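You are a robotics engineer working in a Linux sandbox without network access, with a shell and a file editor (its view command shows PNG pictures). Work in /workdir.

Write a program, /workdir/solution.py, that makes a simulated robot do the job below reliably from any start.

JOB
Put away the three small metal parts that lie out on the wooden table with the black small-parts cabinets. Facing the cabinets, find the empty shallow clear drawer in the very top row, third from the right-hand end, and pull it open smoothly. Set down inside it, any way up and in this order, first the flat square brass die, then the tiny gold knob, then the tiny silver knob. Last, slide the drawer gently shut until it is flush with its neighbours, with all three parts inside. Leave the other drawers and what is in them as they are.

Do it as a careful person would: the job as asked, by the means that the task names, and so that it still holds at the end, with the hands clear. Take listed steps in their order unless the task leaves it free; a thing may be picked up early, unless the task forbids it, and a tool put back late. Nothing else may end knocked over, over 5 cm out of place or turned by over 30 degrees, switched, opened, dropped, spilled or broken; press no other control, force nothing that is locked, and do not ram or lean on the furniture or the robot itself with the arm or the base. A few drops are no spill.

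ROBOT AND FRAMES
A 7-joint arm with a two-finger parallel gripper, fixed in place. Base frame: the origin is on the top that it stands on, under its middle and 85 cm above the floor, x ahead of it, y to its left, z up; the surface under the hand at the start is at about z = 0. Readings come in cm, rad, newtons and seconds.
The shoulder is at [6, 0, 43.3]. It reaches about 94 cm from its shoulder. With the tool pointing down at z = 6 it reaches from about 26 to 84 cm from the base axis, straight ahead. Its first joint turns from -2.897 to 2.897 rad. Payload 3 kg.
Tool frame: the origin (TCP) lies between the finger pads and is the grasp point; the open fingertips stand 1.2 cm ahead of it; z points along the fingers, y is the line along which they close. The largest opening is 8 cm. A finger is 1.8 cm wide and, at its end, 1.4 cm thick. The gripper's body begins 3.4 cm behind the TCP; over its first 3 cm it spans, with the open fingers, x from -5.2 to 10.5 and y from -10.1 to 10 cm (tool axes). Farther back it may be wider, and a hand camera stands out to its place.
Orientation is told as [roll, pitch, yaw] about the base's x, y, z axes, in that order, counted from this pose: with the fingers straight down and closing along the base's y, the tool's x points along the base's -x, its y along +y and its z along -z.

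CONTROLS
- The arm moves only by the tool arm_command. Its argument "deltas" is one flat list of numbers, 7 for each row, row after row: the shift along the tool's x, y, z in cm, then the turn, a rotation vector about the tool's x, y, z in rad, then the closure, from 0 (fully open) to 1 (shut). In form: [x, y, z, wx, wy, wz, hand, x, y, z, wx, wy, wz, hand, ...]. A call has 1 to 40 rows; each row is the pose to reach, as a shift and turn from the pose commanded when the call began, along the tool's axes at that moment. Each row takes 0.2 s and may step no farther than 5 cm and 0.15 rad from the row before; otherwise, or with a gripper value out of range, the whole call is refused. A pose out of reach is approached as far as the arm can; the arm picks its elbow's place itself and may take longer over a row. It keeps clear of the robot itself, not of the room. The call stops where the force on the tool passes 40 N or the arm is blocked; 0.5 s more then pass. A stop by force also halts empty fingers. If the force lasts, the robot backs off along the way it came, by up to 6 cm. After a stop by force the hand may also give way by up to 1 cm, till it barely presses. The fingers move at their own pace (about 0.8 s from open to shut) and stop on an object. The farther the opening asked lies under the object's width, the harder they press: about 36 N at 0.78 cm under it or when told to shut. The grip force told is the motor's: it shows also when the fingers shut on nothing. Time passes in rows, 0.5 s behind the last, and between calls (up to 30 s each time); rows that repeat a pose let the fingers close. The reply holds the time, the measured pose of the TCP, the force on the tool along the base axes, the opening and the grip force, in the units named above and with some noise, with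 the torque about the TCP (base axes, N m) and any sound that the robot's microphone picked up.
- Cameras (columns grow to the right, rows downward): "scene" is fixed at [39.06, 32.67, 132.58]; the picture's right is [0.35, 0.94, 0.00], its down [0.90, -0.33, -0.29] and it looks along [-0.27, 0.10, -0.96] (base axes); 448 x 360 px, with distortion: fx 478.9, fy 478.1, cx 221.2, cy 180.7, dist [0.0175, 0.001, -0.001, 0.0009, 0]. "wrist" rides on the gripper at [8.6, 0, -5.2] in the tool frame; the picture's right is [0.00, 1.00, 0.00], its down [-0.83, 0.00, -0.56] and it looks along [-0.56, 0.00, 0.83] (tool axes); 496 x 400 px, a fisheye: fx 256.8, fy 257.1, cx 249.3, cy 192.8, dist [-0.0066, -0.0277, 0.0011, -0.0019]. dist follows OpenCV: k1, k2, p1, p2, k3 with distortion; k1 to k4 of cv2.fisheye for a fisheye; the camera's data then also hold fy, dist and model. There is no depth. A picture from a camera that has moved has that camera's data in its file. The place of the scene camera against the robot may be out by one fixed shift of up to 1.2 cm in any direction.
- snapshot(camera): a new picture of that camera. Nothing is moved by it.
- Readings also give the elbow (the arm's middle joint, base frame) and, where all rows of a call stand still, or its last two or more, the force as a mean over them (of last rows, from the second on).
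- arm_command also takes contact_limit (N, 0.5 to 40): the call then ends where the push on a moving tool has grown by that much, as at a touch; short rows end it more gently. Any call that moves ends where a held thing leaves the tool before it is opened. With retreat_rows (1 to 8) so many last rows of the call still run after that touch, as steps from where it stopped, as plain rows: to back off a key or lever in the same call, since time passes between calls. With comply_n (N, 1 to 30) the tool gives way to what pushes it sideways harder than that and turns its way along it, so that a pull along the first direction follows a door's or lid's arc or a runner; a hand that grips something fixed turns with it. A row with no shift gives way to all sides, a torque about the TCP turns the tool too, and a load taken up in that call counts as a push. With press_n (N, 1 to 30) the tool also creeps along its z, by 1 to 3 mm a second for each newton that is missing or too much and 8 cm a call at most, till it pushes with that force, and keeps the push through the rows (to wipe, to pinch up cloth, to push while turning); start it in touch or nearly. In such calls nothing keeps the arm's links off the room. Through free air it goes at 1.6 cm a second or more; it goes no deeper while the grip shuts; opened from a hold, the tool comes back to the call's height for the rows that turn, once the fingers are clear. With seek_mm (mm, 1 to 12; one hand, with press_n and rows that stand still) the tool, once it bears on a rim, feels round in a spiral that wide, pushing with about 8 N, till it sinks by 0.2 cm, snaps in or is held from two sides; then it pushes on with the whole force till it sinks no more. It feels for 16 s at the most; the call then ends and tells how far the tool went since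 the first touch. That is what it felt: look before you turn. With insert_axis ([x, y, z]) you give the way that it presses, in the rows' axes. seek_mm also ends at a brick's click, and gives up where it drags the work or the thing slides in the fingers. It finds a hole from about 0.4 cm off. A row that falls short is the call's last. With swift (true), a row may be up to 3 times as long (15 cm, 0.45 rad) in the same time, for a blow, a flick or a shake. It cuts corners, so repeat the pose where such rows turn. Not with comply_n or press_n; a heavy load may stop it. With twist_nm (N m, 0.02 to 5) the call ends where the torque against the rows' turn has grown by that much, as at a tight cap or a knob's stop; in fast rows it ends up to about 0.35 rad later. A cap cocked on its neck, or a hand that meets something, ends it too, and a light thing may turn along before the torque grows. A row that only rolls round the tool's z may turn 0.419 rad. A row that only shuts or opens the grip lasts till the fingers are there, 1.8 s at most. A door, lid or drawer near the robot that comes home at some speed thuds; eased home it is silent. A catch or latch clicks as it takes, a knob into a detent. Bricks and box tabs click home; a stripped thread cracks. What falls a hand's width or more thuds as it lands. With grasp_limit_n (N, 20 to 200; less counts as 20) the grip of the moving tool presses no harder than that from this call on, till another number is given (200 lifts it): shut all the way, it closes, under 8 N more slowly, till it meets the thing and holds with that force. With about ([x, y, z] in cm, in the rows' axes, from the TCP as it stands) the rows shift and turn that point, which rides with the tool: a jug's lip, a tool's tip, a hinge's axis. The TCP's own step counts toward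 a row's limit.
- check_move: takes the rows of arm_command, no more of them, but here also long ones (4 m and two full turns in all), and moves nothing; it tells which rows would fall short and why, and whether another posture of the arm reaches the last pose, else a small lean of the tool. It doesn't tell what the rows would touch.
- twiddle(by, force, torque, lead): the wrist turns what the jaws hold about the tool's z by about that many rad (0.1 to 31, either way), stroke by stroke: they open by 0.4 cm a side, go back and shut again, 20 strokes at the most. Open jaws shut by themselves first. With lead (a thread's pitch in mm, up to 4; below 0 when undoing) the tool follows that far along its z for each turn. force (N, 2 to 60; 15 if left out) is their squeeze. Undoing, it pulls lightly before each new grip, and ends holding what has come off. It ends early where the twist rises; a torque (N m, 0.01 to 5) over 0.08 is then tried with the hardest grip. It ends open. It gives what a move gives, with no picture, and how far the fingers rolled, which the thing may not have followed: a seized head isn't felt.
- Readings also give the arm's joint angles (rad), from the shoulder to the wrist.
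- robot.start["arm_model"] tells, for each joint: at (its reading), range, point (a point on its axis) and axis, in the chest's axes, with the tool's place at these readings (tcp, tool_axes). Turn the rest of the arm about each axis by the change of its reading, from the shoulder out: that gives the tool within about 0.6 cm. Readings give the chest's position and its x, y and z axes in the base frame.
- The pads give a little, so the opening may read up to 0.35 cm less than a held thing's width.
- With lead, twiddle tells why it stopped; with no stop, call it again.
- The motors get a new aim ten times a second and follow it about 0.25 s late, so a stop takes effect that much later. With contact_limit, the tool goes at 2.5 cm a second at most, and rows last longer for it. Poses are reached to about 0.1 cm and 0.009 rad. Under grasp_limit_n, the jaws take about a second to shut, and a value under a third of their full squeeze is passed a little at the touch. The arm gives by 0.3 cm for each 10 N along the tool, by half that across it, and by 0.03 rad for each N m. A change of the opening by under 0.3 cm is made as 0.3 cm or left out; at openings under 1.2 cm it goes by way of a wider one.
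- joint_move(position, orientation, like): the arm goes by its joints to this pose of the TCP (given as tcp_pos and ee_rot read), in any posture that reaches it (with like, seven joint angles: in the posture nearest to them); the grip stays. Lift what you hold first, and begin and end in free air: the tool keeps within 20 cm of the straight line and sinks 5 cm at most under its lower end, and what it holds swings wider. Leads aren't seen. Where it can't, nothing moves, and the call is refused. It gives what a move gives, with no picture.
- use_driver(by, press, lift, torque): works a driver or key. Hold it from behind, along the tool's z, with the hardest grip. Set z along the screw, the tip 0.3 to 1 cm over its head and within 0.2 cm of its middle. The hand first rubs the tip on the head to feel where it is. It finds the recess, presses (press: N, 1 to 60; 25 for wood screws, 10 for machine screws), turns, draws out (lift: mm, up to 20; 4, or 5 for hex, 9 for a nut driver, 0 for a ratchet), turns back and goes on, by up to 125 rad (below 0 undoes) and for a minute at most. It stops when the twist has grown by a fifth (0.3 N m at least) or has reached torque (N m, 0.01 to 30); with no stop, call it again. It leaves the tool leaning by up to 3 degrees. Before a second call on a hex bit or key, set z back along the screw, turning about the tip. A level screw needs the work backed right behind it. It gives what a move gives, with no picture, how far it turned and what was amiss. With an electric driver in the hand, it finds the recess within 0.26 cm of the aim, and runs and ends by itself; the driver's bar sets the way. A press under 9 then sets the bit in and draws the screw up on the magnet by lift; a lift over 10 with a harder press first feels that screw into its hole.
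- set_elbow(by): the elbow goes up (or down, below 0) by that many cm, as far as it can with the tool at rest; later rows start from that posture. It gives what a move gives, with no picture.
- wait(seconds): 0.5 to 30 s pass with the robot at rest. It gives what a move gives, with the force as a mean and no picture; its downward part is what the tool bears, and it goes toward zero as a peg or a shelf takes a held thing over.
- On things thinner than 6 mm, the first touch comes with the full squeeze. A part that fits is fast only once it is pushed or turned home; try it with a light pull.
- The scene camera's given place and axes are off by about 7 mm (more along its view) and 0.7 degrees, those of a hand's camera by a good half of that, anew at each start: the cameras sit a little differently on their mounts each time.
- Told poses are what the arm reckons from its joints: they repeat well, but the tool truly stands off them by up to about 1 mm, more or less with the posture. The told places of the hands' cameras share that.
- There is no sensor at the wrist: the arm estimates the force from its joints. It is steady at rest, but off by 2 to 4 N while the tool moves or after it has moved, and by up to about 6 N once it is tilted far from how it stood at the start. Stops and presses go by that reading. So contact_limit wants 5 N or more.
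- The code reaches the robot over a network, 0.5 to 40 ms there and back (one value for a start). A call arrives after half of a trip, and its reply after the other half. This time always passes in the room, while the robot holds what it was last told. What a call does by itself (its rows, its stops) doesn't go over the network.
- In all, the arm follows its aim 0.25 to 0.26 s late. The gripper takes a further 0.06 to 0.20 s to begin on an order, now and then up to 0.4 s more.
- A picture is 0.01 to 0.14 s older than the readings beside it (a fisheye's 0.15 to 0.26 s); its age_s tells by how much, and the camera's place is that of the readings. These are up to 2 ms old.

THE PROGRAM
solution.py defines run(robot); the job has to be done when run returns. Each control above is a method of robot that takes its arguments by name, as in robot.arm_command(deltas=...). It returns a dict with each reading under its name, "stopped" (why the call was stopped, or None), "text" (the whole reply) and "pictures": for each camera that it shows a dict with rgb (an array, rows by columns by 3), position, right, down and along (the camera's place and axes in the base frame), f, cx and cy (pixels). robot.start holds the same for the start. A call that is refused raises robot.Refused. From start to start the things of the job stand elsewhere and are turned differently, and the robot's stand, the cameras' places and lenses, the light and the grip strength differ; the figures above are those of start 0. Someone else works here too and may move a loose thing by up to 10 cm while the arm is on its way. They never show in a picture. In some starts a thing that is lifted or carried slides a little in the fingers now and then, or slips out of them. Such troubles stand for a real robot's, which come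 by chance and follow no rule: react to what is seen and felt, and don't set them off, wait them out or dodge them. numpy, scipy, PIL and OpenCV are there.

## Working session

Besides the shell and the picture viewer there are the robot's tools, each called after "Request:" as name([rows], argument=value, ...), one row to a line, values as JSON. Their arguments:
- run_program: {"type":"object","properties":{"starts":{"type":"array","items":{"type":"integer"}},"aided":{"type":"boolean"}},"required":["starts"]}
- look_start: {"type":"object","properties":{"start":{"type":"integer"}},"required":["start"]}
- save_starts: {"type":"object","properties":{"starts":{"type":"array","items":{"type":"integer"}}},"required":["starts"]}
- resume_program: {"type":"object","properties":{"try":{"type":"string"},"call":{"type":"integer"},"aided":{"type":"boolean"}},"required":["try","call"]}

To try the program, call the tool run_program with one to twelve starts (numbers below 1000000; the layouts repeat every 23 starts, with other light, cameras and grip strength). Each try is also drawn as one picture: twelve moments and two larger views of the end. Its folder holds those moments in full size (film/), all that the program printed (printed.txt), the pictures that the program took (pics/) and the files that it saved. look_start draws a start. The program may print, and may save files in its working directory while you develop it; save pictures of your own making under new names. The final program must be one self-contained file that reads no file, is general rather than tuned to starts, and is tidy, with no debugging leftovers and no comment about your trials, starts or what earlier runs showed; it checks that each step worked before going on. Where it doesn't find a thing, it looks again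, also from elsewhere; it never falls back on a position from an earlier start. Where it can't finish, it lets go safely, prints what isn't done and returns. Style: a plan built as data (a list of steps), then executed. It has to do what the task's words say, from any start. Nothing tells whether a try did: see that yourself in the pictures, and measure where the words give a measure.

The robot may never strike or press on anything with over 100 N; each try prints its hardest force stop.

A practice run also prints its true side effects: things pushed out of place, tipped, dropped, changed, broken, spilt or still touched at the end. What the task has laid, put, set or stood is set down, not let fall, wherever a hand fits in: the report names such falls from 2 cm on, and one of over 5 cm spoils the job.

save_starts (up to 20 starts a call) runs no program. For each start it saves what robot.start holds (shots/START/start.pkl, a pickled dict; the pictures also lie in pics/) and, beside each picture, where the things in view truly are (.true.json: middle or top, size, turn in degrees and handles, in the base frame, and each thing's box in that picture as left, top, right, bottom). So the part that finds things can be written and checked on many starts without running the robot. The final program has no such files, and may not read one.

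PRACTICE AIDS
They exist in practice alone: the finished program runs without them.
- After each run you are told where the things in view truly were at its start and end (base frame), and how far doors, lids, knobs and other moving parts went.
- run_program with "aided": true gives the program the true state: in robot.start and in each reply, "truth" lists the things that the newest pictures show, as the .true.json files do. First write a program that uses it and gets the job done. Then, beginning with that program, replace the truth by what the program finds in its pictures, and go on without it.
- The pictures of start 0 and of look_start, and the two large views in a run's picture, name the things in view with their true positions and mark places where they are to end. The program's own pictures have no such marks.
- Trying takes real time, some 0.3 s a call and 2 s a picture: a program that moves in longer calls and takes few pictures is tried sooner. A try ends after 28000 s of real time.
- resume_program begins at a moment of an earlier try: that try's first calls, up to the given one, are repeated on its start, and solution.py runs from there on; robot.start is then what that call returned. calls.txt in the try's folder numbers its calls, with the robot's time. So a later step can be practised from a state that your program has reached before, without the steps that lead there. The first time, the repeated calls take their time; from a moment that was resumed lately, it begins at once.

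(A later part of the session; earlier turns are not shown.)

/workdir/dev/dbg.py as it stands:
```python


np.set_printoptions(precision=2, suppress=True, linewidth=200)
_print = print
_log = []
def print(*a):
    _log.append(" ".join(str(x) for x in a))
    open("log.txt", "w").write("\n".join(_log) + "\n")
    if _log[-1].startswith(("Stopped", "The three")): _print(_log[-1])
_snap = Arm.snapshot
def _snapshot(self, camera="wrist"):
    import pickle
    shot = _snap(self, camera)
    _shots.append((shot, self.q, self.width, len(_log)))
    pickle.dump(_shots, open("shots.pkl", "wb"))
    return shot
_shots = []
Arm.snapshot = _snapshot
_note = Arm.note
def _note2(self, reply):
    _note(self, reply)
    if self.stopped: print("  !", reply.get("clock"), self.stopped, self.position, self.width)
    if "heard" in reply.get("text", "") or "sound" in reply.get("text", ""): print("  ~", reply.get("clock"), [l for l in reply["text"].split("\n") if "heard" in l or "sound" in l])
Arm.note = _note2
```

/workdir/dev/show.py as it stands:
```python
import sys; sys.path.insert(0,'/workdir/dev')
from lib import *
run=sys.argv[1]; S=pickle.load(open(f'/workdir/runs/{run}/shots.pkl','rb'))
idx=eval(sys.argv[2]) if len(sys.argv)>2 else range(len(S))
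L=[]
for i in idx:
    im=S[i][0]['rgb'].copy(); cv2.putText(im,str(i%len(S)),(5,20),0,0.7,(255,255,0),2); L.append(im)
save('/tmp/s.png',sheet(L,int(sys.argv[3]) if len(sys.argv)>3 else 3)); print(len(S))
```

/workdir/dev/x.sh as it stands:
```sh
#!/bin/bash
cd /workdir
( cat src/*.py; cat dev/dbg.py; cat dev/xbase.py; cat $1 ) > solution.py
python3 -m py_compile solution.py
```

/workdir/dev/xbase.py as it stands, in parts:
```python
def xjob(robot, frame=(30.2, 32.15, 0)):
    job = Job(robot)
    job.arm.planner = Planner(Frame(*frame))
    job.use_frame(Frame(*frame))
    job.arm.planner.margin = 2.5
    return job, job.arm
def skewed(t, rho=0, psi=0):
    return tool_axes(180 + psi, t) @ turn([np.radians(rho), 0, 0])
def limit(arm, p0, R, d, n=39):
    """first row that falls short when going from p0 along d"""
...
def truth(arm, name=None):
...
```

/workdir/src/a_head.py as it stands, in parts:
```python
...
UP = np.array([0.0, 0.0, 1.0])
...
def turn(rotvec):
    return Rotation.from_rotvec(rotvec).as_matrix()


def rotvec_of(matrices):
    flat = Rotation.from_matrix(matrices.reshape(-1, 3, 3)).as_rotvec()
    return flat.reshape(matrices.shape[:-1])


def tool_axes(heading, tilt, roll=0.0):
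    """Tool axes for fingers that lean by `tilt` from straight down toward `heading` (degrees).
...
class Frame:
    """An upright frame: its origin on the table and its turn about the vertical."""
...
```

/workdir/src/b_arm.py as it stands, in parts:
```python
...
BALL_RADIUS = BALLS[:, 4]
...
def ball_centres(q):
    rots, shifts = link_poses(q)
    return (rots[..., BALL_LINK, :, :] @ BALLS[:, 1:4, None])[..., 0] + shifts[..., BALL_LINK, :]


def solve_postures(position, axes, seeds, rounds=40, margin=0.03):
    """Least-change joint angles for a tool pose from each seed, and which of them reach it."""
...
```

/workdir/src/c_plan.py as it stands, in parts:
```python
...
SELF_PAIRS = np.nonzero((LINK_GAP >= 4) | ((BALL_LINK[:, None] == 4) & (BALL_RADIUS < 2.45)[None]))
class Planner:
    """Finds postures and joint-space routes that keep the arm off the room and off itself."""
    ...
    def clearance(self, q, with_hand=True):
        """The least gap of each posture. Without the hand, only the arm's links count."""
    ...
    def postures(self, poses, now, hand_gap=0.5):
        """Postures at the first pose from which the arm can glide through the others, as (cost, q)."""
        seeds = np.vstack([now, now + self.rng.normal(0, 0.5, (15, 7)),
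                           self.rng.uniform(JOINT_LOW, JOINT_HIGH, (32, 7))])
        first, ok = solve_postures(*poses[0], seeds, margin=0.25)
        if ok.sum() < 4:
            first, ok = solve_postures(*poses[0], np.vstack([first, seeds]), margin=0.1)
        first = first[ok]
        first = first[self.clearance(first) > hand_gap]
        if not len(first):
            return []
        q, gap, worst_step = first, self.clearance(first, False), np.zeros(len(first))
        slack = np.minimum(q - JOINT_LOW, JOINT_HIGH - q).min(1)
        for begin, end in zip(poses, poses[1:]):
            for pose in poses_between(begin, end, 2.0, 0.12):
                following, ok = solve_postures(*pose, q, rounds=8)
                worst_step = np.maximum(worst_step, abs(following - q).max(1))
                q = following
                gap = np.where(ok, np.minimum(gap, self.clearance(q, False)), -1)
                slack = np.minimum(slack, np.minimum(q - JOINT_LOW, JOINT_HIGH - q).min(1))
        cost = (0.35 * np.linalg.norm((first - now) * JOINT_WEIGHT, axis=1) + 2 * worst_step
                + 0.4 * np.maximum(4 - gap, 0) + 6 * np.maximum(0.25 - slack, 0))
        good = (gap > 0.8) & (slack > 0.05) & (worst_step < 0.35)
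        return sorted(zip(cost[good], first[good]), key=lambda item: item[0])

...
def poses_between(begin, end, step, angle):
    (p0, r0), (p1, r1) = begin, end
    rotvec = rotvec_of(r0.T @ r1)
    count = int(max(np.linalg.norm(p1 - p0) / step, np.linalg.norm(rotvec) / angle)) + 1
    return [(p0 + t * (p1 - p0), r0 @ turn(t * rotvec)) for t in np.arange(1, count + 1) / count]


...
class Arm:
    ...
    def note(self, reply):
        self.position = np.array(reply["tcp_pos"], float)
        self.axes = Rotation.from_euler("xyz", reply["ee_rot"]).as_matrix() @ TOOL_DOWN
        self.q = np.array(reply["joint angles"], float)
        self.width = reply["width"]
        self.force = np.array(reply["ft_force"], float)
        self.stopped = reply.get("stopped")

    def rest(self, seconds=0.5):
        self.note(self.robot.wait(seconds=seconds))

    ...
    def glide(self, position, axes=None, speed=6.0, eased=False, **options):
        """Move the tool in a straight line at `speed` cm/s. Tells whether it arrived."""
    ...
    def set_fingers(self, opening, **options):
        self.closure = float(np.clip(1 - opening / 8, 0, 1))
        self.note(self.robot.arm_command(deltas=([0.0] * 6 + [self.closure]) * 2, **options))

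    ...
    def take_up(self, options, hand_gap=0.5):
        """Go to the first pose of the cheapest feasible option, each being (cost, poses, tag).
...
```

Request:
resume_program(try="017_start43", call=15, aided=true)

```text
start 43: the program ran to its end; ended at 48 s after 25 calls; force stops 0; side effects: brass die is still touched; picture: runs/018_start43/film.png
truly, at the start (base frame, cm): third top second small parts cabinet drawer middle [30.2, 39.5, 54.9], slid to 0.0 (shut 0.0, open 12.5); brass die middle [29.4, -2.2, 0.6], turned 44.0 degrees; lid knob middle [54.1, 11.9, 1.1], turned 64.0 degrees; third top third small parts cabinet drawer middle [39.9, 39.5, 54.9], slid to 0.0 (shut 0.0, open 12.5); third top left small parts cabinet drawer middle [20.5, 39.5, 54.9], slid to 0.0 (shut 0.0, open 12.5); third top right small parts cabinet drawer middle [49.6, 39.5, 54.9], slid to 0.0 (shut 0.0, open 12.5); third second second small parts cabinet drawer middle [30.2, 39.5, 47.6], slid to 0.0 (shut 0.0, open 12.5); third second third small parts cabinet drawer middle [39.9, 39.5, 47.6], slid to 0.0 (shut 0.0, open 12.5); third second left small parts cabinet drawer middle [20.5, 39.5, 47.6], slid to 0.0 (shut 0.0, open 12.5); fourth top right small parts cabinet drawer middle [4.6, 39.5, 54.9], slid to 0.0 (shut 0.0, open 12.5); third second right small parts cabinet drawer middle [49.6, 39.5, 47.6], slid to 0.0 (shut 0.0, open 12.5); third third second small parts cabinet drawer middle [30.2, 39.5, 40.3], slid to 0.0 (shut 0.0, open 12.5); third third third small parts cabinet drawer middle [39.9, 39.5, 40.3], slid to 0.0 (shut 0.0, open 12.5); third third left small parts cabinet drawer middle [20.5, 39.5, 40.3], slid to 0.0 (shut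 0.0, open 12.5); fourth second right small parts cabinet drawer middle [4.6, 39.5, 47.6], slid to 0.0 (shut 0.0, open 12.5); third third right small parts cabinet drawer middle [49.6, 39.5, 40.3], slid to 0.0 (shut 0.0, open 12.5)
truly, at the end (base frame, cm): third top second small parts cabinet drawer middle [30.2, 39.5, 54.9], slid to 0.0 (shut 0.0, open 12.5); brass die middle [21.7, 10.5, 3.0], turned 90.0 degrees; lid knob middle [8.4, 10.0, 1.1], turned 174.0 degrees; store table spares drawer middle [12.0, 3.8, -12.7], slid to 0.0 (shut 0.0, open 32.0); box hinge leaf middle [20.5, 39.0, 1.2], turned to 0.0 degrees (shut 0.0, open 150.0); bottom left small parts cabinet drawer middle [20.5, 39.5, 2.9], slid to 0.0 (shut 0.0, open 12.5); satin lining middle [51.7, 0.6, 0.1], its own corners [[59.1, 7.5, 0.1], [45.3, 7.8, 0.1], [44.5, -5.9, 0.1], [58.3, -6.2, 0.2]], 100% lying open; third left small parts cabinet drawer middle [20.5, 39.5, 10.2], slid to 0.0 (shut 0.0, open 12.5); third second small parts cabinet drawer middle [30.2, 39.5, 10.2], slid to 0.0 (shut 0.0, open 12.5); second left small parts cabinet drawer middle [20.5, 39.5, 17.5], slid to 0.0 (shut 0.0, open 12.5); second second small parts cabinet drawer middle [30.2, 39.5, 17.5], slid to 0.0 (shut 0.0, open 12.5); second bottom right small parts cabinet drawer middle [4.6, 39.5, 2.9], slid to 0.0 (shut 0.0, open 12.5); clasp peg plate middle [4.6, 39.6, 1.6], turned 180.0 degrees; clasp peg plate middle [4.6, 39.6, 8.9], turned 180.0 degrees; second third right small parts cabinet drawer middle [4.6, 39.5, 10.2], slid to 0.0 (shut 0.0, open 12.5); top left small parts cabinet drawer middle [20.5, 39.5, 24.8], slid to 0.0 (shut 0.0, open 12.5)
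truly, parts that move: third top second small parts cabinet drawer slides from 0 (shut) to 125 (open) mm: 0 at the start, 0 to 0 on the way, 0 at the end; third top third small parts cabinet drawer slides from 0 (shut) to 125 (open) mm: 0 at the start, 0 to 0 on the way, 0 at the end; third top left small parts cabinet drawer slides from 0 (shut) to 125 (open) mm: 0 at the start, 0 to 0 on the way, 0 at the end; third top right small parts cabinet drawer slides from 0 (shut) to 125 (open) mm: 0 at the start, 0 to 0 on the way, 0 at the end; third second second small parts cabinet drawer slides from 0 (shut) to 125 (open) mm: 0 at the start, 0 to 0 on the way, 0 at the end; third second third small parts cabinet drawer slides from 0 (shut) to 125 (open) mm: 0 at the start, 0 to 0 on the way, 0 at the end; third second left small parts cabinet drawer slides from 0 (shut) to 125 (open) mm: 0 at the start, 0 to 0 on the way, 0 at the end; fourth top right small parts cabinet drawer slides from 0 (shut) to 125 (open) mm: 0 at the start, 0 to 0 on the way, 0 at the end
```

```bash
cd /workdir; d=$(ls -d runs/* | tail -1); echo $d; cat $d/log.txt
```

```text
runs/018_start43
True [12.24 10.28  3.73] [0.  5.5 0.1]
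[0.1 5.6 0.1]
0.1 True [ 0.01 -0.01  0.03]
[ 0.9  6.9 -0.8]
0 True [ 0.02  0.01 -0.03]
[-0.3  5.7  0. ]
-0.1 True [0.01 0.   0.05]
[0.3 5.9 0. ]
[12.44 10.13  3.43] [-0.2  7.1  0. ]
[12.97 10.17  3.42] [-1.4  4.6  0.6]
[13.46 10.21  3.41] [-0.8  5.4 -0.6]
[14.03 10.16  3.39] [ 0.4  4.6 -0.8]
[14.45 10.24  3.36] [ 0.7  4.3 -1.4]
[15.   10.16  3.39] [ 0.9  4.  -1.2]
   T {'name': 'brass die', 'centre': [21.7, 10.5, 3.0], 'size': [4.0, 4.0, 1.2], 'yaw': 90.0, 'tilt': 12, 'foot_top_z': [2.0, 4.0]}
   T {'name': 'lid knob', 'centre': [8.4, 10.0, 1.1], 'size': [1.6, 1.5, 2.2], 'yaw': 174.0, 'tilt': 0, 'foot_top_z': [0.0, 2.2]}
   T {'name': 'lid knob', 'centre': [54.1, 11.9, 1.1], 'size': [1.6, 1.5, 2.2], 'yaw': 64.0, 'tilt': 0, 'foot_top_z': [0.0, 2.2]}
```

```bash
cd /workdir; cat > /tmp/e.py <<'E'
def run(robot):
    job, arm = xjob(robot)
    arm.closure = 1
    def stroke(t, x0, x1, gaps, length=2.6, slope=0.0):
        a = np.radians(t - 55); n = np.array([np.sin(a), 0, np.cos(a)]); R = skewed(t)
        def at(x, gap):
            return np.array([x, 10.2, 1.45 + (2.71 + gap - (x - 8.4) * n[0]) / n[2]])
        arm.glide(at(x0, 0.3) + [4, 0, 0], R)
        print(arm.glide(at(x0, 0.3), R, speed=2), arm.position, arm.force); arm.rest(); print(arm.force)
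        for gap in gaps:
            print(gap, arm.glide(at(x1, gap), R, speed=0.5), arm.position); arm.rest(); print(arm.force)
        for k in range(5):
            arm.glide(arm.position + [length / 5, 0, -slope * length / 5], R, speed=1); arm.rest(); print(arm.position, arm.force)
        arm.glide(arm.position + [0.3, 0, 0.5], R, speed=2)
        arm.glide(np.array([24, 10.5, 3.9]))
        return truth(arm)
    T = stroke(65, 12.3, 11.9, (-0.05, -0.15, -0.25), slope=0.06)
E
dev/x.sh /tmp/e.py
```

```text
(no output)
```

Request:
resume_program(try="017_start43", call=15, aided=true)

```text
start 43: the program ran to its end; ended at 47 s after 23 calls; force stops 0; side effects: brass die is still touched; picture: runs/019_start43/film.png
truly, at the start (base frame, cm): third top second small parts cabinet drawer middle [30.2, 39.5, 54.9], slid to 0.0 (shut 0.0, open 12.5); brass die middle [29.4, -2.2, 0.6], turned 44.0 degrees; lid knob middle [54.1, 11.9, 1.1], turned 64.0 degrees; third top third small parts cabinet drawer middle [39.9, 39.5, 54.9], slid to 0.0 (shut 0.0, open 12.5); third top left small parts cabinet drawer middle [20.5, 39.5, 54.9], slid to 0.0 (shut 0.0, open 12.5); third top right small parts cabinet drawer middle [49.6, 39.5, 54.9], slid to 0.0 (shut 0.0, open 12.5); third second second small parts cabinet drawer middle [30.2, 39.5, 47.6], slid to 0.0 (shut 0.0, open 12.5); third second third small parts cabinet drawer middle [39.9, 39.5, 47.6], slid to 0.0 (shut 0.0, open 12.5); third second left small parts cabinet drawer middle [20.5, 39.5, 47.6], slid to 0.0 (shut 0.0, open 12.5); fourth top right small parts cabinet drawer middle [4.6, 39.5, 54.9], slid to 0.0 (shut 0.0, open 12.5); third second right small parts cabinet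 drawer middle [49.6, 39.5, 47.6], slid to 0.0 (shut 0.0, open 12.5); third third second small parts cabinet drawer middle [30.2, 39.5, 40.3], slid to 0.0 (shut 0.0, open 12.5); third third third small parts cabinet drawer middle [39.9, 39.5, 40.3], slid to 0.0 (shut 0.0, open 12.5); third third left small parts cabinet drawer middle [20.5, 39.5, 40.3], slid to 0.0 (shut 0.0, open 12.5); fourth second right small parts cabinet drawer middle [4.6, 39.5, 47.6], slid to 0.0 (shut 0.0, open 12.5); third third right small parts cabinet drawer middle [49.6, 39.5, 40.3], slid to 0.0 (shut 0.0, open 12.5)
truly, at the end (base frame, cm): third top second small parts cabinet drawer middle [30.2, 39.5, 54.9], slid to 0.0 (shut 0.0, open 12.5); brass die middle [21.7, 10.5, 3.0], turned 91.0 degrees; lid knob middle [8.4, 10.0, 1.1], turned 174.0 degrees; lid knob middle [54.1, 11.9, 1.1], turned 64.0 degrees; store table spares drawer middle [12.0, 3.8, -12.7], slid to 0.0 (shut 0.0, open 32.0); box hinge leaf middle [20.5, 39.0, 1.2], turned to 0.0 degrees (shut 0.0, open 150.0); bottom left small parts cabinet drawer middle [20.5, 39.5, 2.9], slid to 0.0 (shut 0.0, open 12.5); bottom second small parts cabinet drawer middle [30.2, 39.5, 2.9], slid to 0.0 (shut 0.0, open 12.5); satin lining middle [51.7, 0.6, 0.1], its own corners [[59.1, 7.5, 0.1], [45.3, 7.8, 0.1], [44.5, -5.9, 0.1], [58.3, -6.2, 0.2]], 100% lying open; third second small parts cabinet drawer middle [30.2, 39.5, 10.2], slid to 0.0 (shut 0.0, open 12.5); second bottom right small parts cabinet drawer middle [4.6, 39.5, 2.9], slid to 0.0 (shut 0.0, open 12.5); clasp peg plate middle [4.6, 39.6, 1.6], turned 180.0 degrees; clasp peg plate middle [4.6, 39.6, 8.9], turned 180.0 degrees; second third right small parts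 cabinet drawer middle [4.6, 39.5, 10.2], slid to 0.0 (shut 0.0, open 12.5); second second right small parts cabinet drawer middle [4.6, 39.5, 17.5], slid to 0.0 (shut 0.0, open 12.5); bottom right small parts cabinet drawer middle [49.6, 39.5, 2.9], slid to 0.0 (shut 0.0, open 12.5)
truly, parts that move: third top second small parts cabinet drawer slides from 0 (shut) to 125 (open) mm: 0 at the start, 0 to 0 on the way, 0 at the end; third top third small parts cabinet drawer slides from 0 (shut) to 125 (open) mm: 0 at the start, 0 to 0 on the way, 0 at the end; third top left small parts cabinet drawer slides from 0 (shut) to 125 (open) mm: 0 at the start, 0 to 0 on the way, 0 at the end; third top right small parts cabinet drawer slides from 0 (shut) to 125 (open) mm: 0 at the start, 0 to 0 on the way, 0 at the end; third second second small parts cabinet drawer slides from 0 (shut) to 125 (open) mm: 0 at the start, 0 to 0 on the way, 0 at the end; third second third small parts cabinet drawer slides from 0 (shut) to 125 (open) mm: 0 at the start, 0 to 0 on the way, 0 at the end; third second left small parts cabinet drawer slides from 0 (shut) to 125 (open) mm: 0 at the start, 0 to 0 on the way, 0 at the end; fourth top right small parts cabinet drawer slides from 0 (shut) to 125 (open) mm: 0 at the start, 0 to 0 on the way, 0 at the end
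```

```bash
cd /workdir; d=$(ls -d runs/* | tail -1); echo $d; cat $d/log.txt
```

```text
runs/019_start43
True [12.33 10.25  3.86] [-0.1  5.4 -0.1]
[ 0.   5.5 -0.1]
  ! 25.8 stopped in row 1: the arm was blocked (upper arm on something outside); the commanded pose is now the measured one [12.38 10.28  3.87] 3.98
-0.05 False [12.38 10.28  3.87]
[-0.2  5.3 -0.3]
  ! 27.6 stopped in row 1: the arm was blocked (upper arm on something outside); the commanded pose is now the measured one [12.51 10.32  3.85] 3.98
-0.15 False [12.51 10.32  3.85]
[-0.7  5.7 -0.2]
-0.25 True [12.16 10.36  3.53]
[0.7 3.6 2.8]
[12.52 10.33  3.42] [-0.1  4.5  0.5]
[13.11 10.35  3.35] [ 1.2  5.  -0.7]
[13.58 10.31  3.34] [1.  6.3 0.1]
[14.06 10.27  3.28] [ 1.4  6.4 -0.6]
[14.59 10.16  3.26] [0.6 4.5 0.4]
   T {'name': 'brass die', 'centre': [21.7, 10.5, 3.0], 'size': [4.0, 4.0, 1.2], 'yaw': 91.0, 'tilt': 11, 'foot_top_z': [2.0, 4.0]}
   T {'name': 'lid knob', 'centre': [8.4, 10.0, 1.1], 'size': [1.6, 1.5, 2.2], 'yaw': 174.0, 'tilt': 0, 'foot_top_z': [0.0, 2.2]}
```

```bash
cd /workdir; cat > /tmp/e.py <<'E'
def run(robot):
    job, arm = xjob(robot)
    arm.closure = 1
    bx, by = 54.1, 11.9
    print(arm.take_up([(0, [(np.array([45, by, 10.0]), tool_axes(0, 67)), (np.array([51, by, 3.6]), tool_axes(0, 60))], None)]) is not None, arm.q)
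    for t in (67, 63, 59, 55):
        a = np.radians(t - 55); n = np.array([np.sin(a), 0, np.cos(a)]); R = tool_axes(0, t)
        def at(d, gap):
            return np.array([bx - d, by, 1.45 + (2.71 + gap - d * n[0]) / n[2]])
        arm.glide(at(2.3, 0.5) + [-4, 0, 1], R)
        arm.glide(at(2.3, 0.5), R, speed=2); arm.rest(); print(t, arm.force)
        arm.glide(at(2.3, -0.25), R, speed=0.5); arm.rest(); print(arm.position - at(2.3, 0), arm.force)
        for d in (3.0, 3.7, 4.4):
            arm.glide(at(d, -0.2), R, speed=1); print(arm.position - at(d, 0), arm.force)
        arm.glide(arm.position + [-3, 0, 1], R, speed=2)
        T = truth(arm)
        k = [x for x in T if x["name"] == "lid knob" and x["centre"][0] > 30][0]
        if k["tilt"] > 20: break
        bx, by = k["centre"][:2]
E
dev/x.sh /tmp/e.py
```

```text
(no output)
```

Request:
resume_program(try="017_start43", call=15, aided=true)

```text
start 43: the program ran to its end; ended at 86 s after 47 calls; force stops 0; side effects: brass die is still touched; picture: runs/020_start43/film.png
truly, at the start (base frame, cm): third top second small parts cabinet drawer middle [30.2, 39.5, 54.9], slid to 0.0 (shut 0.0, open 12.5); brass die middle [29.4, -2.2, 0.6], turned 44.0 degrees; lid knob middle [54.1, 11.9, 1.1], turned 64.0 degrees; third top third small parts cabinet drawer middle [39.9, 39.5, 54.9], slid to 0.0 (shut 0.0, open 12.5); third top left small parts cabinet drawer middle [20.5, 39.5, 54.9], slid to 0.0 (shut 0.0, open 12.5); third top right small parts cabinet drawer middle [49.6, 39.5, 54.9], slid to 0.0 (shut 0.0, open 12.5); third second second small parts cabinet drawer middle [30.2, 39.5, 47.6], slid to 0.0 (shut 0.0, open 12.5); third second third small parts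 cabinet drawer middle [39.9, 39.5, 47.6], slid to 0.0 (shut 0.0, open 12.5); third second left small parts cabinet drawer middle [20.5, 39.5, 47.6], slid to 0.0 (shut 0.0, open 12.5); fourth top right small parts cabinet drawer middle [4.6, 39.5, 54.9], slid to 0.0 (shut 0.0, open 12.5); third second right small parts cabinet drawer middle [49.6, 39.5, 47.6], slid to 0.0 (shut 0.0, open 12.5); third third second small parts cabinet drawer middle [30.2, 39.5, 40.3], slid to 0.0 (shut 0.0, open 12.5); third third third small parts cabinet drawer middle [39.9, 39.5, 40.3], slid to 0.0 (shut 0.0, open 12.5); third third left small parts cabinet drawer middle [20.5, 39.5, 40.3], slid to 0.0 (shut 0.0, open 12.5); fourth second right small parts cabinet drawer middle [4.6, 39.5, 47.6], slid to 0.0 (shut 0.0, open 12.5); third third right small parts cabinet drawer middle [49.6, 39.5, 40.3], slid to 0.0 (shut 0.0, open 12.5)
truly, at the end (base frame, cm): third top second small parts cabinet drawer middle [30.2, 39.5, 54.9], slid to 0.0 (shut 0.0, open 12.5); brass die middle [48.7, 12.0, 3.7], turned -90.0 degrees; lid knob middle [54.1, 11.9, 1.1], turned 64.0 degrees; satin lining middle [51.7, 0.6, 0.1], its own corners [[59.1, 7.5, 0.1], [45.3, 7.8, 0.1], [44.5, -5.9, 0.1], [58.3, -6.2, 0.2]], 100% lying open; bottom right small parts cabinet drawer middle [49.6, 39.5, 2.9], slid to 0.0 (shut 0.0, open 12.5); third right small parts cabinet drawer middle [49.6, 39.5, 10.2], slid to 0.0 (shut 0.0, open 12.5); bottom third small parts cabinet drawer middle [39.9, 39.5, 2.9], slid to 0.0 (shut 0.0, open 12.5); second right small parts cabinet drawer middle [49.6, 39.5, 17.5], slid to 0.0 (shut 0.0, open 12.5); top right small parts cabinet drawer middle [49.6, 39.5, 24.8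], slid to 0.0 (shut 0.0, open 12.5); third bottom right small parts cabinet drawer middle [49.6, 39.5, 33.0], slid to 0.0 (shut 0.0, open 12.5); store table spares drawer middle [12.0, 3.8, -12.7], slid to 0.0 (shut 0.0, open 32.0); dehumidifier power switch middle [84.0, 26.4, -2.4], turned to -7.0 degrees (shut -7.0, open 7.0); third third right small parts cabinet drawer middle [49.6, 39.5, 40.3], slid to 0.0 (shut 0.0, open 12.5)
truly, parts that move: third top second small parts cabinet drawer slides from 0 (shut) to 125 (open) mm: 0 at the start, 0 to 0 on the way, 0 at the end; third top third small parts cabinet drawer slides from 0 (shut) to 125 (open) mm: 0 at the start, 0 to 0 on the way, 0 at the end; third top left small parts cabinet drawer slides from 0 (shut) to 125 (open) mm: 0 at the start, 0 to 0 on the way, 0 at the end; third top right small parts cabinet drawer slides from 0 (shut) to 125 (open) mm: 0 at the start, 0 to 0 on the way, 0 at the end; third second second small parts cabinet drawer slides from 0 (shut) to 125 (open) mm: 0 at the start, 0 to 0 on the way, 0 at the end; third second third small parts cabinet drawer slides from 0 (shut) to 125 (open) mm: 0 at the start, 0 to 0 on the way, 0 at the end; third second left small parts cabinet drawer slides from 0 (shut) to 125 (open) mm: 0 at the start, 0 to 0 on the way, 0 at the end; fourth top right small parts cabinet drawer slides from 0 (shut) to 125 (open) mm: 0 at the start, 0 to 0 on the way, 0 at the end
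```

```bash
cd /workdir; d=$(ls -d runs/* | tail -1); echo $d; cat $d/log.txt
```

```text
runs/020_start43
True [ 0.8   0.6  -0.23  2.7  -2.61  1.22  0.2 ]
67 [-6.2 -2.3  0.8]
[-0.    0.01 -0.13] [-4.  -0.5  6.9]
[ 0.04  0.03 -0.23] [-4.3 -0.8  6.1]
[-0.07 -0.1  -0.34] [-4.  -2.6 -0.4]
[ 0.    0.05 -0.21] [-3.9 -0.4  0.2]
   T {'name': 'brass die', 'centre': [49.0, 11.9, 3.4], 'size': [4.0, 4.0, 1.2], 'yaw': -90.0, 'tilt': 18, 'foot_top_z': [2.2, 4.6]}
   T {'name': 'lid knob', 'centre': [54.1, 11.9, 1.1], 'size': [1.6, 1.5, 2.2], 'yaw': 64.0, 'tilt': 0, 'foot_top_z': [0.0, 2.2]}
63 [-4.1 -1.2 -0.4]
[-0.04  0.02 -0.2 ] [-3.2 -2.3  2.6]
[ 0.02  0.03 -0.27] [-4.2 -2.8  2. ]
[ 0.04  0.   -0.17] [-3.3 -3.2  0.5]
[-0.02 -0.01 -0.25] [-1.6 -2.6  1.1]
   T {'name': 'brass die', 'centre': [48.9, 11.9, 3.5], 'size': [4.0, 4.0, 1.2], 'yaw': -89.0, 'tilt': 14, 'foot_top_z': [2.4, 4.5]}
   T {'name': 'lid knob', 'centre': [54.1, 11.9, 1.1], 'size': [1.6, 1.5, 2.2], 'yaw': 64.0, 'tilt': 0, 'foot_top_z': [0.0, 2.2]}
59 [-4.1 -2.9 -0.2]
[-0.01  0.01 -0.22] [-1.5 -1.1  0.6]
[ 0.   -0.04 -0.18] [-1.9 -1.7  0.1]
[-0.04  0.02 -0.2 ] [-3.1 -3.2  0.3]
[ 0.02  0.03 -0.17] [-2.6 -2.9 -0.3]
   T {'name': 'brass die', 'centre': [48.9, 11.9, 3.6], 'size': [4.0, 4.0, 1.2], 'yaw': -90.0, 'tilt': 10, 'foot_top_z': [2.7, 4.6]}
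   T {'name': 'lid knob', 'centre': [54.1, 11.9, 1.1], 'size': [1.6, 1.5, 2.2], 'yaw': 64.0, 'tilt': 0, 'foot_top_z': [0.0, 2.2]}
55 [-2.4 -1.2  0.3]
[-0.01  0.04 -0.23] [-2.  -1.8  1.2]
[ 0.06 -0.03 -0.21] [-1.7 -2.3 -0.3]
[ 0.01 -0.03 -0.15] [-2.  -3.1 -0.8]
[-0.05  0.05 -0.21] [-2.9 -2.7 -1.6]
   T {'name': 'brass die', 'centre': [48.7, 12.0, 3.7], 'size': [4.0, 4.0, 1.2], 'yaw': -90.0, 'tilt': 6, 'foot_top_z': [2.9, 4.6]}
   T {'name': 'lid knob', 'centre': [54.1, 11.9, 1.1], 'size': [1.6, 1.5, 2.2], 'yaw': 64.0, 'tilt': 0, 'foot_top_z': [0.0, 2.2]}
```

```bash
cd /workdir; cat > /tmp/e.py <<'E'
def run(robot):
    job, arm = xjob(robot)
    arm.closure = 1
    ct = np.array([-2.0, 0, -1.36]) @ skewed(55)
    spot_ = np.array([32, 8, 2.0])
    opts = []
    for h in range(0, 360, 45):
        R = tool_axes(h, -35); p = spot_ - R @ ct + 0.1 * UP
        R0 = tool_axes(h, 0); p0 = spot_ + 2.3 * UP
        opts.append((0, [(p + 5 * UP, R), (p, R), (p0, R0), (p0 + 5 * UP, R0)], h))
    poses, h = arm.take_up(opts); print(h, arm.q)
    arm.glide(*poses[1], speed=2, contact_limit=6); print(arm.position, poses[1][0], arm.force)
    arm.set_fingers(4.8); truth(arm)
    arm.glide(*poses[2], eased=True)
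    arm.set_fingers(0); print(arm.width)
    arm.glide(*poses[3]); truth(arm)
    print(arm.take_up([(0, [(np.array([26, 10.2, 8.0]), skewed(76)), (np.array([18, 10.2, 4.3]), skewed(76))], None)]) is not None, arm.q)
    arm.glide(np.array([26, 10.2, 4.4]))
    truth(arm)
    for t in (70, 73, 76, 80, 85):
        for z in (3.7, 4.0, 4.3, 4.6, 5.0):
            q, why = limit(arm, np.array([13.5, 10.2, z]), skewed(t), np.array([-0.1, 0, 0]))
            print("L", t, z, q if q is None else q[0] + float(why[1]))
E
dev/x.sh /tmp/e.py
```

```text
(no output)
```

Request:
resume_program(try="017_start43", call=15, aided=true)

```text
start 43: the program ran to its end; ended at 40 s after 39 calls; force stops 0; side effects: brass die is still touched; picture: runs/021_start43/film.png
truly, at the start (base frame, cm): third top second small parts cabinet drawer middle [30.2, 39.5, 54.9], slid to 0.0 (shut 0.0, open 12.5); brass die middle [29.4, -2.2, 0.6], turned 44.0 degrees; lid knob middle [54.1, 11.9, 1.1], turned 64.0 degrees; third top third small parts cabinet drawer middle [39.9, 39.5, 54.9], slid to 0.0 (shut 0.0, open 12.5); third top left small parts cabinet drawer middle [20.5, 39.5, 54.9], slid to 0.0 (shut 0.0, open 12.5); third top right small parts cabinet drawer middle [49.6, 39.5, 54.9], slid to 0.0 (shut 0.0, open 12.5); third second second small parts cabinet drawer middle [30.2, 39.5, 47.6], slid to 0.0 (shut 0.0, open 12.5); third second third small parts cabinet drawer middle [39.9, 39.5, 47.6], slid to 0.0 (shut 0.0, open 12.5); third second left small parts cabinet drawer middle [20.5, 39.5, 47.6], slid to 0.0 (shut 0.0, open 12.5); fourth top right small parts cabinet drawer middle [4.6, 39.5, 54.9], slid to 0.0 (shut 0.0, open 12.5);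 third second right small parts cabinet drawer middle [49.6, 39.5, 47.6], slid to 0.0 (shut 0.0, open 12.5); third third second small parts cabinet drawer middle [30.2, 39.5, 40.3], slid to 0.0 (shut 0.0, open 12.5); third third third small parts cabinet drawer middle [39.9, 39.5, 40.3], slid to 0.0 (shut 0.0, open 12.5); third third left small parts cabinet drawer middle [20.5, 39.5, 40.3], slid to 0.0 (shut 0.0, open 12.5); fourth second right small parts cabinet drawer middle [4.6, 39.5, 47.6], slid to 0.0 (shut 0.0, open 12.5); third third right small parts cabinet drawer middle [49.6, 39.5, 40.3], slid to 0.0 (shut 0.0, open 12.5)
truly, at the end (base frame, cm): third top second small parts cabinet drawer middle [30.2, 39.5, 54.9], slid to 0.0 (shut 0.0, open 12.5); brass die middle [26.0, 10.3, 2.1], turned 0.0 degrees; lid knob middle [8.4, 10.0, 1.1], turned 174.0 degrees; lid knob middle [54.1, 11.9, 1.1], turned 64.0 degrees; store table spares drawer middle [12.0, 3.8, -12.7], slid to 0.0 (shut 0.0, open 32.0); satin lining middle [51.7, 0.6, 0.1], its own corners [[59.1, 7.5, 0.1], [45.3, 7.8, 0.1], [44.5, -5.9, 0.1], [58.3, -6.2, 0.2]], 100% lying open; bottom second small parts cabinet drawer middle [30.2, 39.5, 2.9], slid to 0.0 (shut 0.0, open 12.5); bottom left small parts cabinet drawer middle [20.5, 39.5, 2.9], slid to 0.0 (shut 0.0, open 12.5); third second small parts cabinet drawer middle [30.2, 39.5, 10.2], slid to 0.0 (shut 0.0, open 12.5); third left small parts cabinet drawer middle [20.5, 39.5, 10.2], slid to 0.0 (shut 0.0, open 12.5); second second small parts cabinet drawer middle [30.2, 39.5, 17.5], slid to 0.0 (shut 0.0, open 12.5); bottom third small parts cabinet drawer middle [39.9, 39.5, 2.9], slid to 0.0 (shut 0.0, open 12.5); second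 left small parts cabinet drawer middle [20.5, 39.5, 17.5], slid to 0.0 (shut 0.0, open 12.5); third third small parts cabinet drawer middle [39.9, 39.5, 10.2], slid to 0.0 (shut 0.0, open 12.5); second third small parts cabinet drawer middle [39.9, 39.5, 17.5], slid to 0.0 (shut 0.0, open 12.5); top second small parts cabinet drawer middle [30.2, 39.5, 24.8], slid to 0.0 (shut 0.0, open 12.5)
truly, parts that move: third top second small parts cabinet drawer slides from 0 (shut) to 125 (open) mm: 0 at the start, 0 to 0 on the way, 0 at the end; third top third small parts cabinet drawer slides from 0 (shut) to 125 (open) mm: 0 at the start, 0 to 0 on the way, 0 at the end; third top left small parts cabinet drawer slides from 0 (shut) to 125 (open) mm: 0 at the start, 0 to 0 on the way, 0 at the end; third top right small parts cabinet drawer slides from 0 (shut) to 125 (open) mm: 0 at the start, 0 to 0 on the way, 0 at the end; third second second small parts cabinet drawer slides from 0 (shut) to 125 (open) mm: 0 at the start, 0 to 0 on the way, 0 at the end; third second third small parts cabinet drawer slides from 0 (shut) to 125 (open) mm: 0 at the start, 0 to 0 on the way, 0 at the end; third second left small parts cabinet drawer slides from 0 (shut) to 125 (open) mm: 0 at the start, 0 to 0 on the way, 0 at the end; fourth top right small parts cabinet drawer slides from 0 (shut) to 125 (open) mm: 0 at the start, 0 to 0 on the way, 0 at the end
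```

```bash
cd /workdir; d=$(ls -d runs/* | tail -1); echo $d; grep -v "54.1" $d/log.txt;  grep -v check_move $d/calls.txt | tail -3; python3 dev/show.py $(basename $d)
```

```text
runs/021_start43
90 [-0.21  0.51  0.63  2.68 -1.28  0.9  -3.05]
[31.99  9.34  4.08] [32.    9.36  4.1 ] [-3.  -0.1  0. ]
   T {'name': 'brass die', 'centre': [31.9, 8.0, 2.0], 'size': [4.0, 4.0, 1.2], 'yaw': 0.0, 'tilt': 90, 'foot_top_z': [0.0, 4.0]}
3.98
   T {'name': 'brass die', 'centre': [32.0, 8.0, 7.0], 'size': [4.0, 4.0, 1.2], 'yaw': 0.0, 'tilt': 90, 'foot_top_z': [5.0, 9.0]}
   T {'name': 'lid knob', 'centre': [8.4, 10.0, 1.1], 'size': [1.6, 1.5, 2.2], 'yaw': 174.0, 'tilt': 0, 'foot_top_z': [0.0, 2.2]}
False [-0.49  0.47  0.41  2.76 -1.81  0.19 -3.01]
   T {'name': 'brass die', 'centre': [26.0, 10.3, 2.1], 'size': [4.0, 4.0, 1.2], 'yaw': 0.0, 'tilt': 90, 'foot_top_z': [0.1, 4.1]}
   T {'name': 'lid knob', 'centre': [8.4, 10.0, 1.1], 'size': [1.6, 1.5, 2.2], 'yaw': 174.0, 'tilt': 0, 'foot_top_z': [0.0, 2.2]}
L 70 3.7 24.0
L 70 4.0 23.9
L 70 4.3 23.9
L 70 4.6 23.8
L 70 5.0 23.1
L 73 3.7 23.9
L 73 4.0 23.2
L 73 4.3 22.8
L 73 4.6 22.7
L 73 5.0 18.5
L 76 3.7 22.8
L 76 4.0 22.3
L 76 4.3 18.8
L 76 4.6 18.7
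L 76 5.0 18.7
L 80 3.7 19.2
L 80 4.0 19.2
L 80 4.3 19.2
L 80 4.6 19.2
L 80 5.0 19.2
L 85 3.7 19.6
L 85 4.0 19.6
L 85 4.3 19.6
L 85 4.6 19.6
L 85 5.0 19.6
27 38.7 s arm_command
28 39.7 s wait
29 39.7 s snapshot
3
```

View /tmp/s.png

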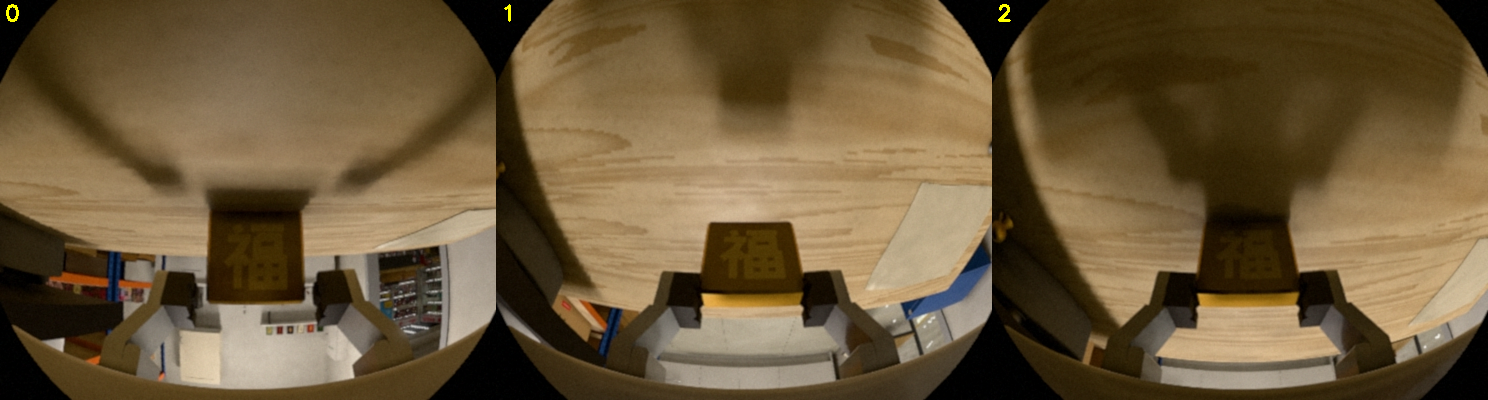

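```bash
cd /workdir; cat > /tmp/o2.py <<'E'
import sys; sys.path.insert(0,'/workdir/dev')
from lib import *
def skewed(t, rho=0, psi=0):
    return tool_axes(180 + psi, t) @ turn([np.radians(rho), 0, 0])
pl=Planner(Frame(30.2,32.15,0)); pl.margin=2.5
now=np.array([0.35,0.7,-0.05,2.38,0.32,1.23,-0.02])
for t in (67,72,76,80):
  for p in ([26,10.2,8],[26,10.2,4.4],[18,10.2,4.3],[11.6,10.2,4.2]):
    q,ok=solve_postures(np.array(p,float),skewed(t),[now]); 
    c=ball_centres(q[0]); a,b=SELF_PAIRS
    own=np.linalg.norm(c[a]-c[b],axis=-1)-BALL_RADIUS[a]-BALL_RADIUS[b]
    print(t,p,ok,q[0],pl.clearance(q),pl.clearance(q,False),own.min().round(2),a[own.argmin()],b[own.argmin()],(c[:,2]-BALL_RADIUS).min().round(2))
E
python3 /tmp/o2.py
```

```text
67 [26, 10.2, 8] [ True] [ 0.35  0.7  -0.06  2.38  0.31  1.23 -0.02] [1.92] [6.56] 5.88 19 35 4.22
67 [26, 10.2, 4.4] [ True] [ 0.34  0.82 -0.05  2.32  0.32  1.19 -0.04] [-1.67] [2.96] 5.91 19 35 0.63
67 [18, 10.2, 4.3] [ True] [ 0.36  0.79  0.01  2.53  0.4   1.   -0.07] [-1.78] [2.86] 5.97 19 35 0.52
67 [11.6, 10.2, 4.2] [ True] [ 0.37  0.8   0.08  2.67  0.49  0.85 -0.11] [-1.87] [2.76] 6.05 19 35 0.43
72 [26, 10.2, 8] [ True] [ 0.33  0.76 -0.06  2.32  0.3   1.33 -0.02] [1.3] [5.38] 5.88 19 35 3.6
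72 [26, 10.2, 4.4] [ True] [ 0.33  0.87 -0.05  2.25  0.31  1.28 -0.03] [-2.3] [1.78] 5.9 19 35 0.0
72 [18, 10.2, 4.3] [ True] [ 0.36  0.84  0.    2.47  0.38  1.1  -0.06] [-2.4] [1.68] 5.96 19 35 -0.1
72 [11.6, 10.2, 4.2] [ True] [ 0.37  0.85  0.07  2.61  0.46  0.95 -0.1 ] [-2.5] [1.58] 6.03 19 35 -0.2
76 [26, 10.2, 8] [ True] [ 0.32  0.8  -0.05  2.27  0.29  1.4  -0.02] [0.81] [4.41] 5.88 19 35 3.11
76 [26, 10.2, 4.4] [ True] [ 0.32  0.91 -0.05  2.2   0.3   1.36 -0.03] [-2.78] [0.81] 5.89 19 35 -0.48
76 [18, 10.2, 4.3] [ True] [ 0.35  0.88 -0.    2.42  0.36  1.18 -0.06] [-2.89] [0.71] 5.95 19 35 -0.59
76 [11.6, 10.2, 4.2] [ True] [ 0.36  0.89  0.05  2.56  0.44  1.03 -0.09] [-2.99] [0.61] 6.02 19 35 -0.69
80 [26, 10.2, 8] [ True] [ 0.31  0.85 -0.05  2.22  0.28  1.48 -0.02] [0.34] [3.42] 5.87 19 35 2.64
80 [26, 10.2, 4.4] [ True] [ 0.31  0.96 -0.04  2.15  0.29  1.44 -0.02] [-3.26] [-0.18] 5.89 19 35 -0.96
80 [18, 10.2, 4.3] [ True] [ 0.34  0.92 -0.    2.37  0.35  1.26 -0.06] [-3.37] [-0.28] 5.94 19 35 -1.07
80 [11.6, 10.2, 4.2] [ True] [ 0.36  0.93  0.05  2.51  0.42  1.1  -0.09] [-3.47] [-0.38] 6.01 19 35 -1.17
```

```bash
cd /workdir; sed -n 16,27p runs/021_start43/calls.txt; sed -i 's/good = (gap > 0.8)/good = (gap > 0.5)/' src/c_plan.py; cat > /tmp/e.py <<'E'
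def run(robot):
    job, arm = xjob(robot)
    arm.closure = 1
    r = arm.take_up([(0, [(np.array([27, 10.2, 9.0]), skewed(74)), (np.array([18, 10.2, 4.4]), skewed(74))], None)]); print(r is not None, arm.q)
    if r is None: return
    arm.glide(np.array([26, 10.2, 4.6]))
    truth(arm)
    for t in (60, 65, 70, 73, 76, 80):
        print("L", t, [(z, (lambda q, why: q if q is None else round(q[0] + float(why[1]), 1))(*limit(arm, np.array([13.5, 10.2, z]), skewed(t), np.array([-0.1, 0, 0])))) for z in (3.4, 3.8, 4.2, 4.6, 5.0)])
E
dev/x.sh /tmp/e.py
```

```text
16 21.4 s joint_move
17 24.3 s joint_move
18 27.4 s arm_command
19 28.6 s arm_command
20 29.6 s wait
21 29.6 s snapshot
22 33.0 s arm_command
23 34.1 s arm_command
24 35.6 s arm_command
25 36.7 s wait
26 36.7 s snapshot
27 38.7 s arm_command
```

Request:
resume_program(try="021_start43", call=26, aided=true)

```text
start 43: the program ran to its end; ended at 47 s after 36 calls; force stops 0; side effects: brass die is still touched; picture: runs/022_start43/film.png
truly, at the start (base frame, cm): third top second small parts cabinet drawer middle [30.2, 39.5, 54.9], slid to 0.0 (shut 0.0, open 12.5); brass die middle [29.4, -2.2, 0.6], turned 44.0 degrees; lid knob middle [54.1, 11.9, 1.1], turned 64.0 degrees; third top third small parts cabinet drawer middle [39.9, 39.5, 54.9], slid to 0.0 (shut 0.0, open 12.5); third top left small parts cabinet drawer middle [20.5, 39.5, 54.9], slid to 0.0 (shut 0.0, open 12.5); third top right small parts cabinet drawer middle [49.6, 39.5, 54.9], slid to 0.0 (shut 0.0, open 12.5); third second second small parts cabinet drawer middle [30.2, 39.5, 47.6], slid to 0.0 (shut 0.0, open 12.5); third second third small parts cabinet drawer middle [39.9, 39.5, 47.6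], slid to 0.0 (shut 0.0, open 12.5); third second left small parts cabinet drawer middle [20.5, 39.5, 47.6], slid to 0.0 (shut 0.0, open 12.5); fourth top right small parts cabinet drawer middle [4.6, 39.5, 54.9], slid to 0.0 (shut 0.0, open 12.5); third second right small parts cabinet drawer middle [49.6, 39.5, 47.6], slid to 0.0 (shut 0.0, open 12.5); third third second small parts cabinet drawer middle [30.2, 39.5, 40.3], slid to 0.0 (shut 0.0, open 12.5); third third third small parts cabinet drawer middle [39.9, 39.5, 40.3], slid to 0.0 (shut 0.0, open 12.5); third third left small parts cabinet drawer middle [20.5, 39.5, 40.3], slid to 0.0 (shut 0.0, open 12.5); fourth second right small parts cabinet drawer middle [4.6, 39.5, 47.6], slid to 0.0 (shut 0.0, open 12.5); third third right small parts cabinet drawer middle [49.6, 39.5, 40.3], slid to 0.0 (shut 0.0, open 12.5)
truly, at the end (base frame, cm): third top second small parts cabinet drawer middle [30.2, 39.5, 54.9], slid to 0.0 (shut 0.0, open 12.5); brass die middle [23.8, 10.2, 3.9], turned 90.0 degrees; lid knob middle [8.4, 10.0, 1.1], turned 174.0 degrees; store table spares drawer middle [12.0, 3.8, -12.7], slid to 0.0 (shut 0.0, open 32.0); satin lining middle [51.7, 0.6, 0.1], its own corners [[59.1, 7.5, 0.1], [45.3, 7.8, 0.1], [44.5, -5.9, 0.1], [58.3, -6.2, 0.2]], 100% lying open; box hinge leaf middle [20.5, 39.0, 1.2], turned to 0.0 degrees (shut 0.0, open 150.0); bottom second small parts cabinet drawer middle [30.2, 39.5, 2.9], slid to 0.0 (shut 0.0, open 12.5); bottom left small parts cabinet drawer middle [20.5, 39.5, 2.9], slid to 0.0 (shut 0.0, open 12.5); third left small parts cabinet drawer middle [20.5, 39.5, 10.2], slid to 0.0 (shut 0.0, open 12.5); box hinge middle [20.5, 40.1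, 1.5], turned 180.0 degrees; second second small parts cabinet drawer middle [30.2, 39.5, 17.5], slid to 0.0 (shut 0.0, open 12.5); second left small parts cabinet drawer middle [20.5, 39.5, 17.5], slid to 0.0 (shut 0.0, open 12.5); top second small parts cabinet drawer middle [30.2, 39.5, 24.8], slid to 0.0 (shut 0.0, open 12.5); top left small parts cabinet drawer middle [20.5, 39.5, 24.8], slid to 0.0 (shut 0.0, open 12.5); second bottom right small parts cabinet drawer middle [4.6, 39.5, 2.9], slid to 0.0 (shut 0.0, open 12.5); second third right small parts cabinet drawer middle [4.6, 39.5, 10.2], slid to 0.0 (shut 0.0, open 12.5)
truly, parts that move: third top second small parts cabinet drawer slides from 0 (shut) to 125 (open) mm: 0 at the start, 0 to 0 on the way, 0 at the end; third top third small parts cabinet drawer slides from 0 (shut) to 125 (open) mm: 0 at the start, 0 to 0 on the way, 0 at the end; third top left small parts cabinet drawer slides from 0 (shut) to 125 (open) mm: 0 at the start, 0 to 0 on the way, 0 at the end; third top right small parts cabinet drawer slides from 0 (shut) to 125 (open) mm: 0 at the start, 0 to 0 on the way, 0 at the end; third second second small parts cabinet drawer slides from 0 (shut) to 125 (open) mm: 0 at the start, 0 to 0 on the way, 0 at the end; third second third small parts cabinet drawer slides from 0 (shut) to 125 (open) mm: 0 at the start, 0 to 0 on the way, 0 at the end; third second left small parts cabinet drawer slides from 0 (shut) to 125 (open) mm: 0 at the start, 0 to 0 on the way, 0 at the end; fourth top right small parts cabinet drawer slides from 0 (shut) to 125 (open) mm: 0 at the start, 0 to 0 on the way, 0 at the end
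```

```bash
cd /workdir; d=$(ls -d runs/* | tail -1); echo $d; grep -v "54.1" $d/log.txt | sed 's/np.float64//g';  grep -v check_move $d/calls.txt | tail -3
```

```text
runs/022_start43
True [ 0.44  0.77 -0.15  2.27  0.35  1.42 -0.07]
   T {'name': 'brass die', 'centre': [23.8, 10.2, 3.9], 'size': [4.0, 4.0, 1.2], 'yaw': 90.0, 'tilt': 16, 'foot_top_z': [2.8, 5.1]}
   T {'name': 'lid knob', 'centre': [8.4, 10.0, 1.1], 'size': [1.6, 1.5, 2.2], 'yaw': 174.0, 'tilt': 0, 'foot_top_z': [0.0, 2.2]}
L 60 [(3.4, (12.5)), (3.8, (12.6)), (4.2, (12.6)), (4.6, (13.2)), (5.0, (13.8))]
L 65 [(3.4, (11.9)), (3.8, (12.3)), (4.2, (12.4)), (4.6, (12.7)), (5.0, (13.5))]
L 70 [(3.4, (11.2)), (3.8, (11.9)), (4.2, (12.1)), (4.6, (12.1)), (5.0, (13.1))]
L 73 [(3.4, (10.7)), (3.8, (11.4)), (4.2, (11.9)), (4.6, (12.0)), (5.0, (12.8))]
L 76 [(3.4, (10.6)), (3.8, (11.0)), (4.2, (11.7)), (4.6, (11.9)), (5.0, (12.4))]
L 80 [(3.4, (10.5)), (3.8, (10.5)), (4.2, (11.1)), (4.6, (11.6)), (5.0, (11.8))]
30 45.0 s arm_command
31 46.1 s wait
32 46.1 s snapshot
```

```bash
cd /workdir; cat >> dev/xbase.py <<'E'
def through(arm, poses, step=0.25, **kw):
    path, last = [], (arm.position, arm.axes)
    for p in poses:
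        path += poses_between(last, p, step, 0.04); last = p
    rows = [np.r_[(p - arm.position) @ arm.axes, rotvec_of(arm.axes.T @ R), arm.closure] for p, R in path]
    print("rows", len(rows))
    arm.note(arm.robot.arm_command(deltas=np.ravel(rows).tolist(), **kw))
    print(arm.position, arm.force)
E
cat > /tmp/e.py <<'E'
def run(robot):
    job, arm = xjob(robot)
    arm.closure = 1
    y = 10.2
    P = lambda t, x, z: (np.array([x, y, z]), skewed(t))
    arm.glide(*P(76, 15, 4.3))
    arm.glide(*P(76, 11.85, 4.2), speed=2); print(arm.position, arm.force)
    through(arm, [P(72, 11.8, 3.8), P(69, 12.5, 3.6), P(58, 13.4, 3.25)], 0.12)
    through(arm, [P(48, 16, 3.65), P(48, 19, 3.65)], 0.25)
    arm.glide(*P(55, 21, 7))
    truth(arm)
    arm.glide(*P(70, 26, 5))
    truth(arm)
E
dev/x.sh /tmp/e.py
```

```text
(no output)
```

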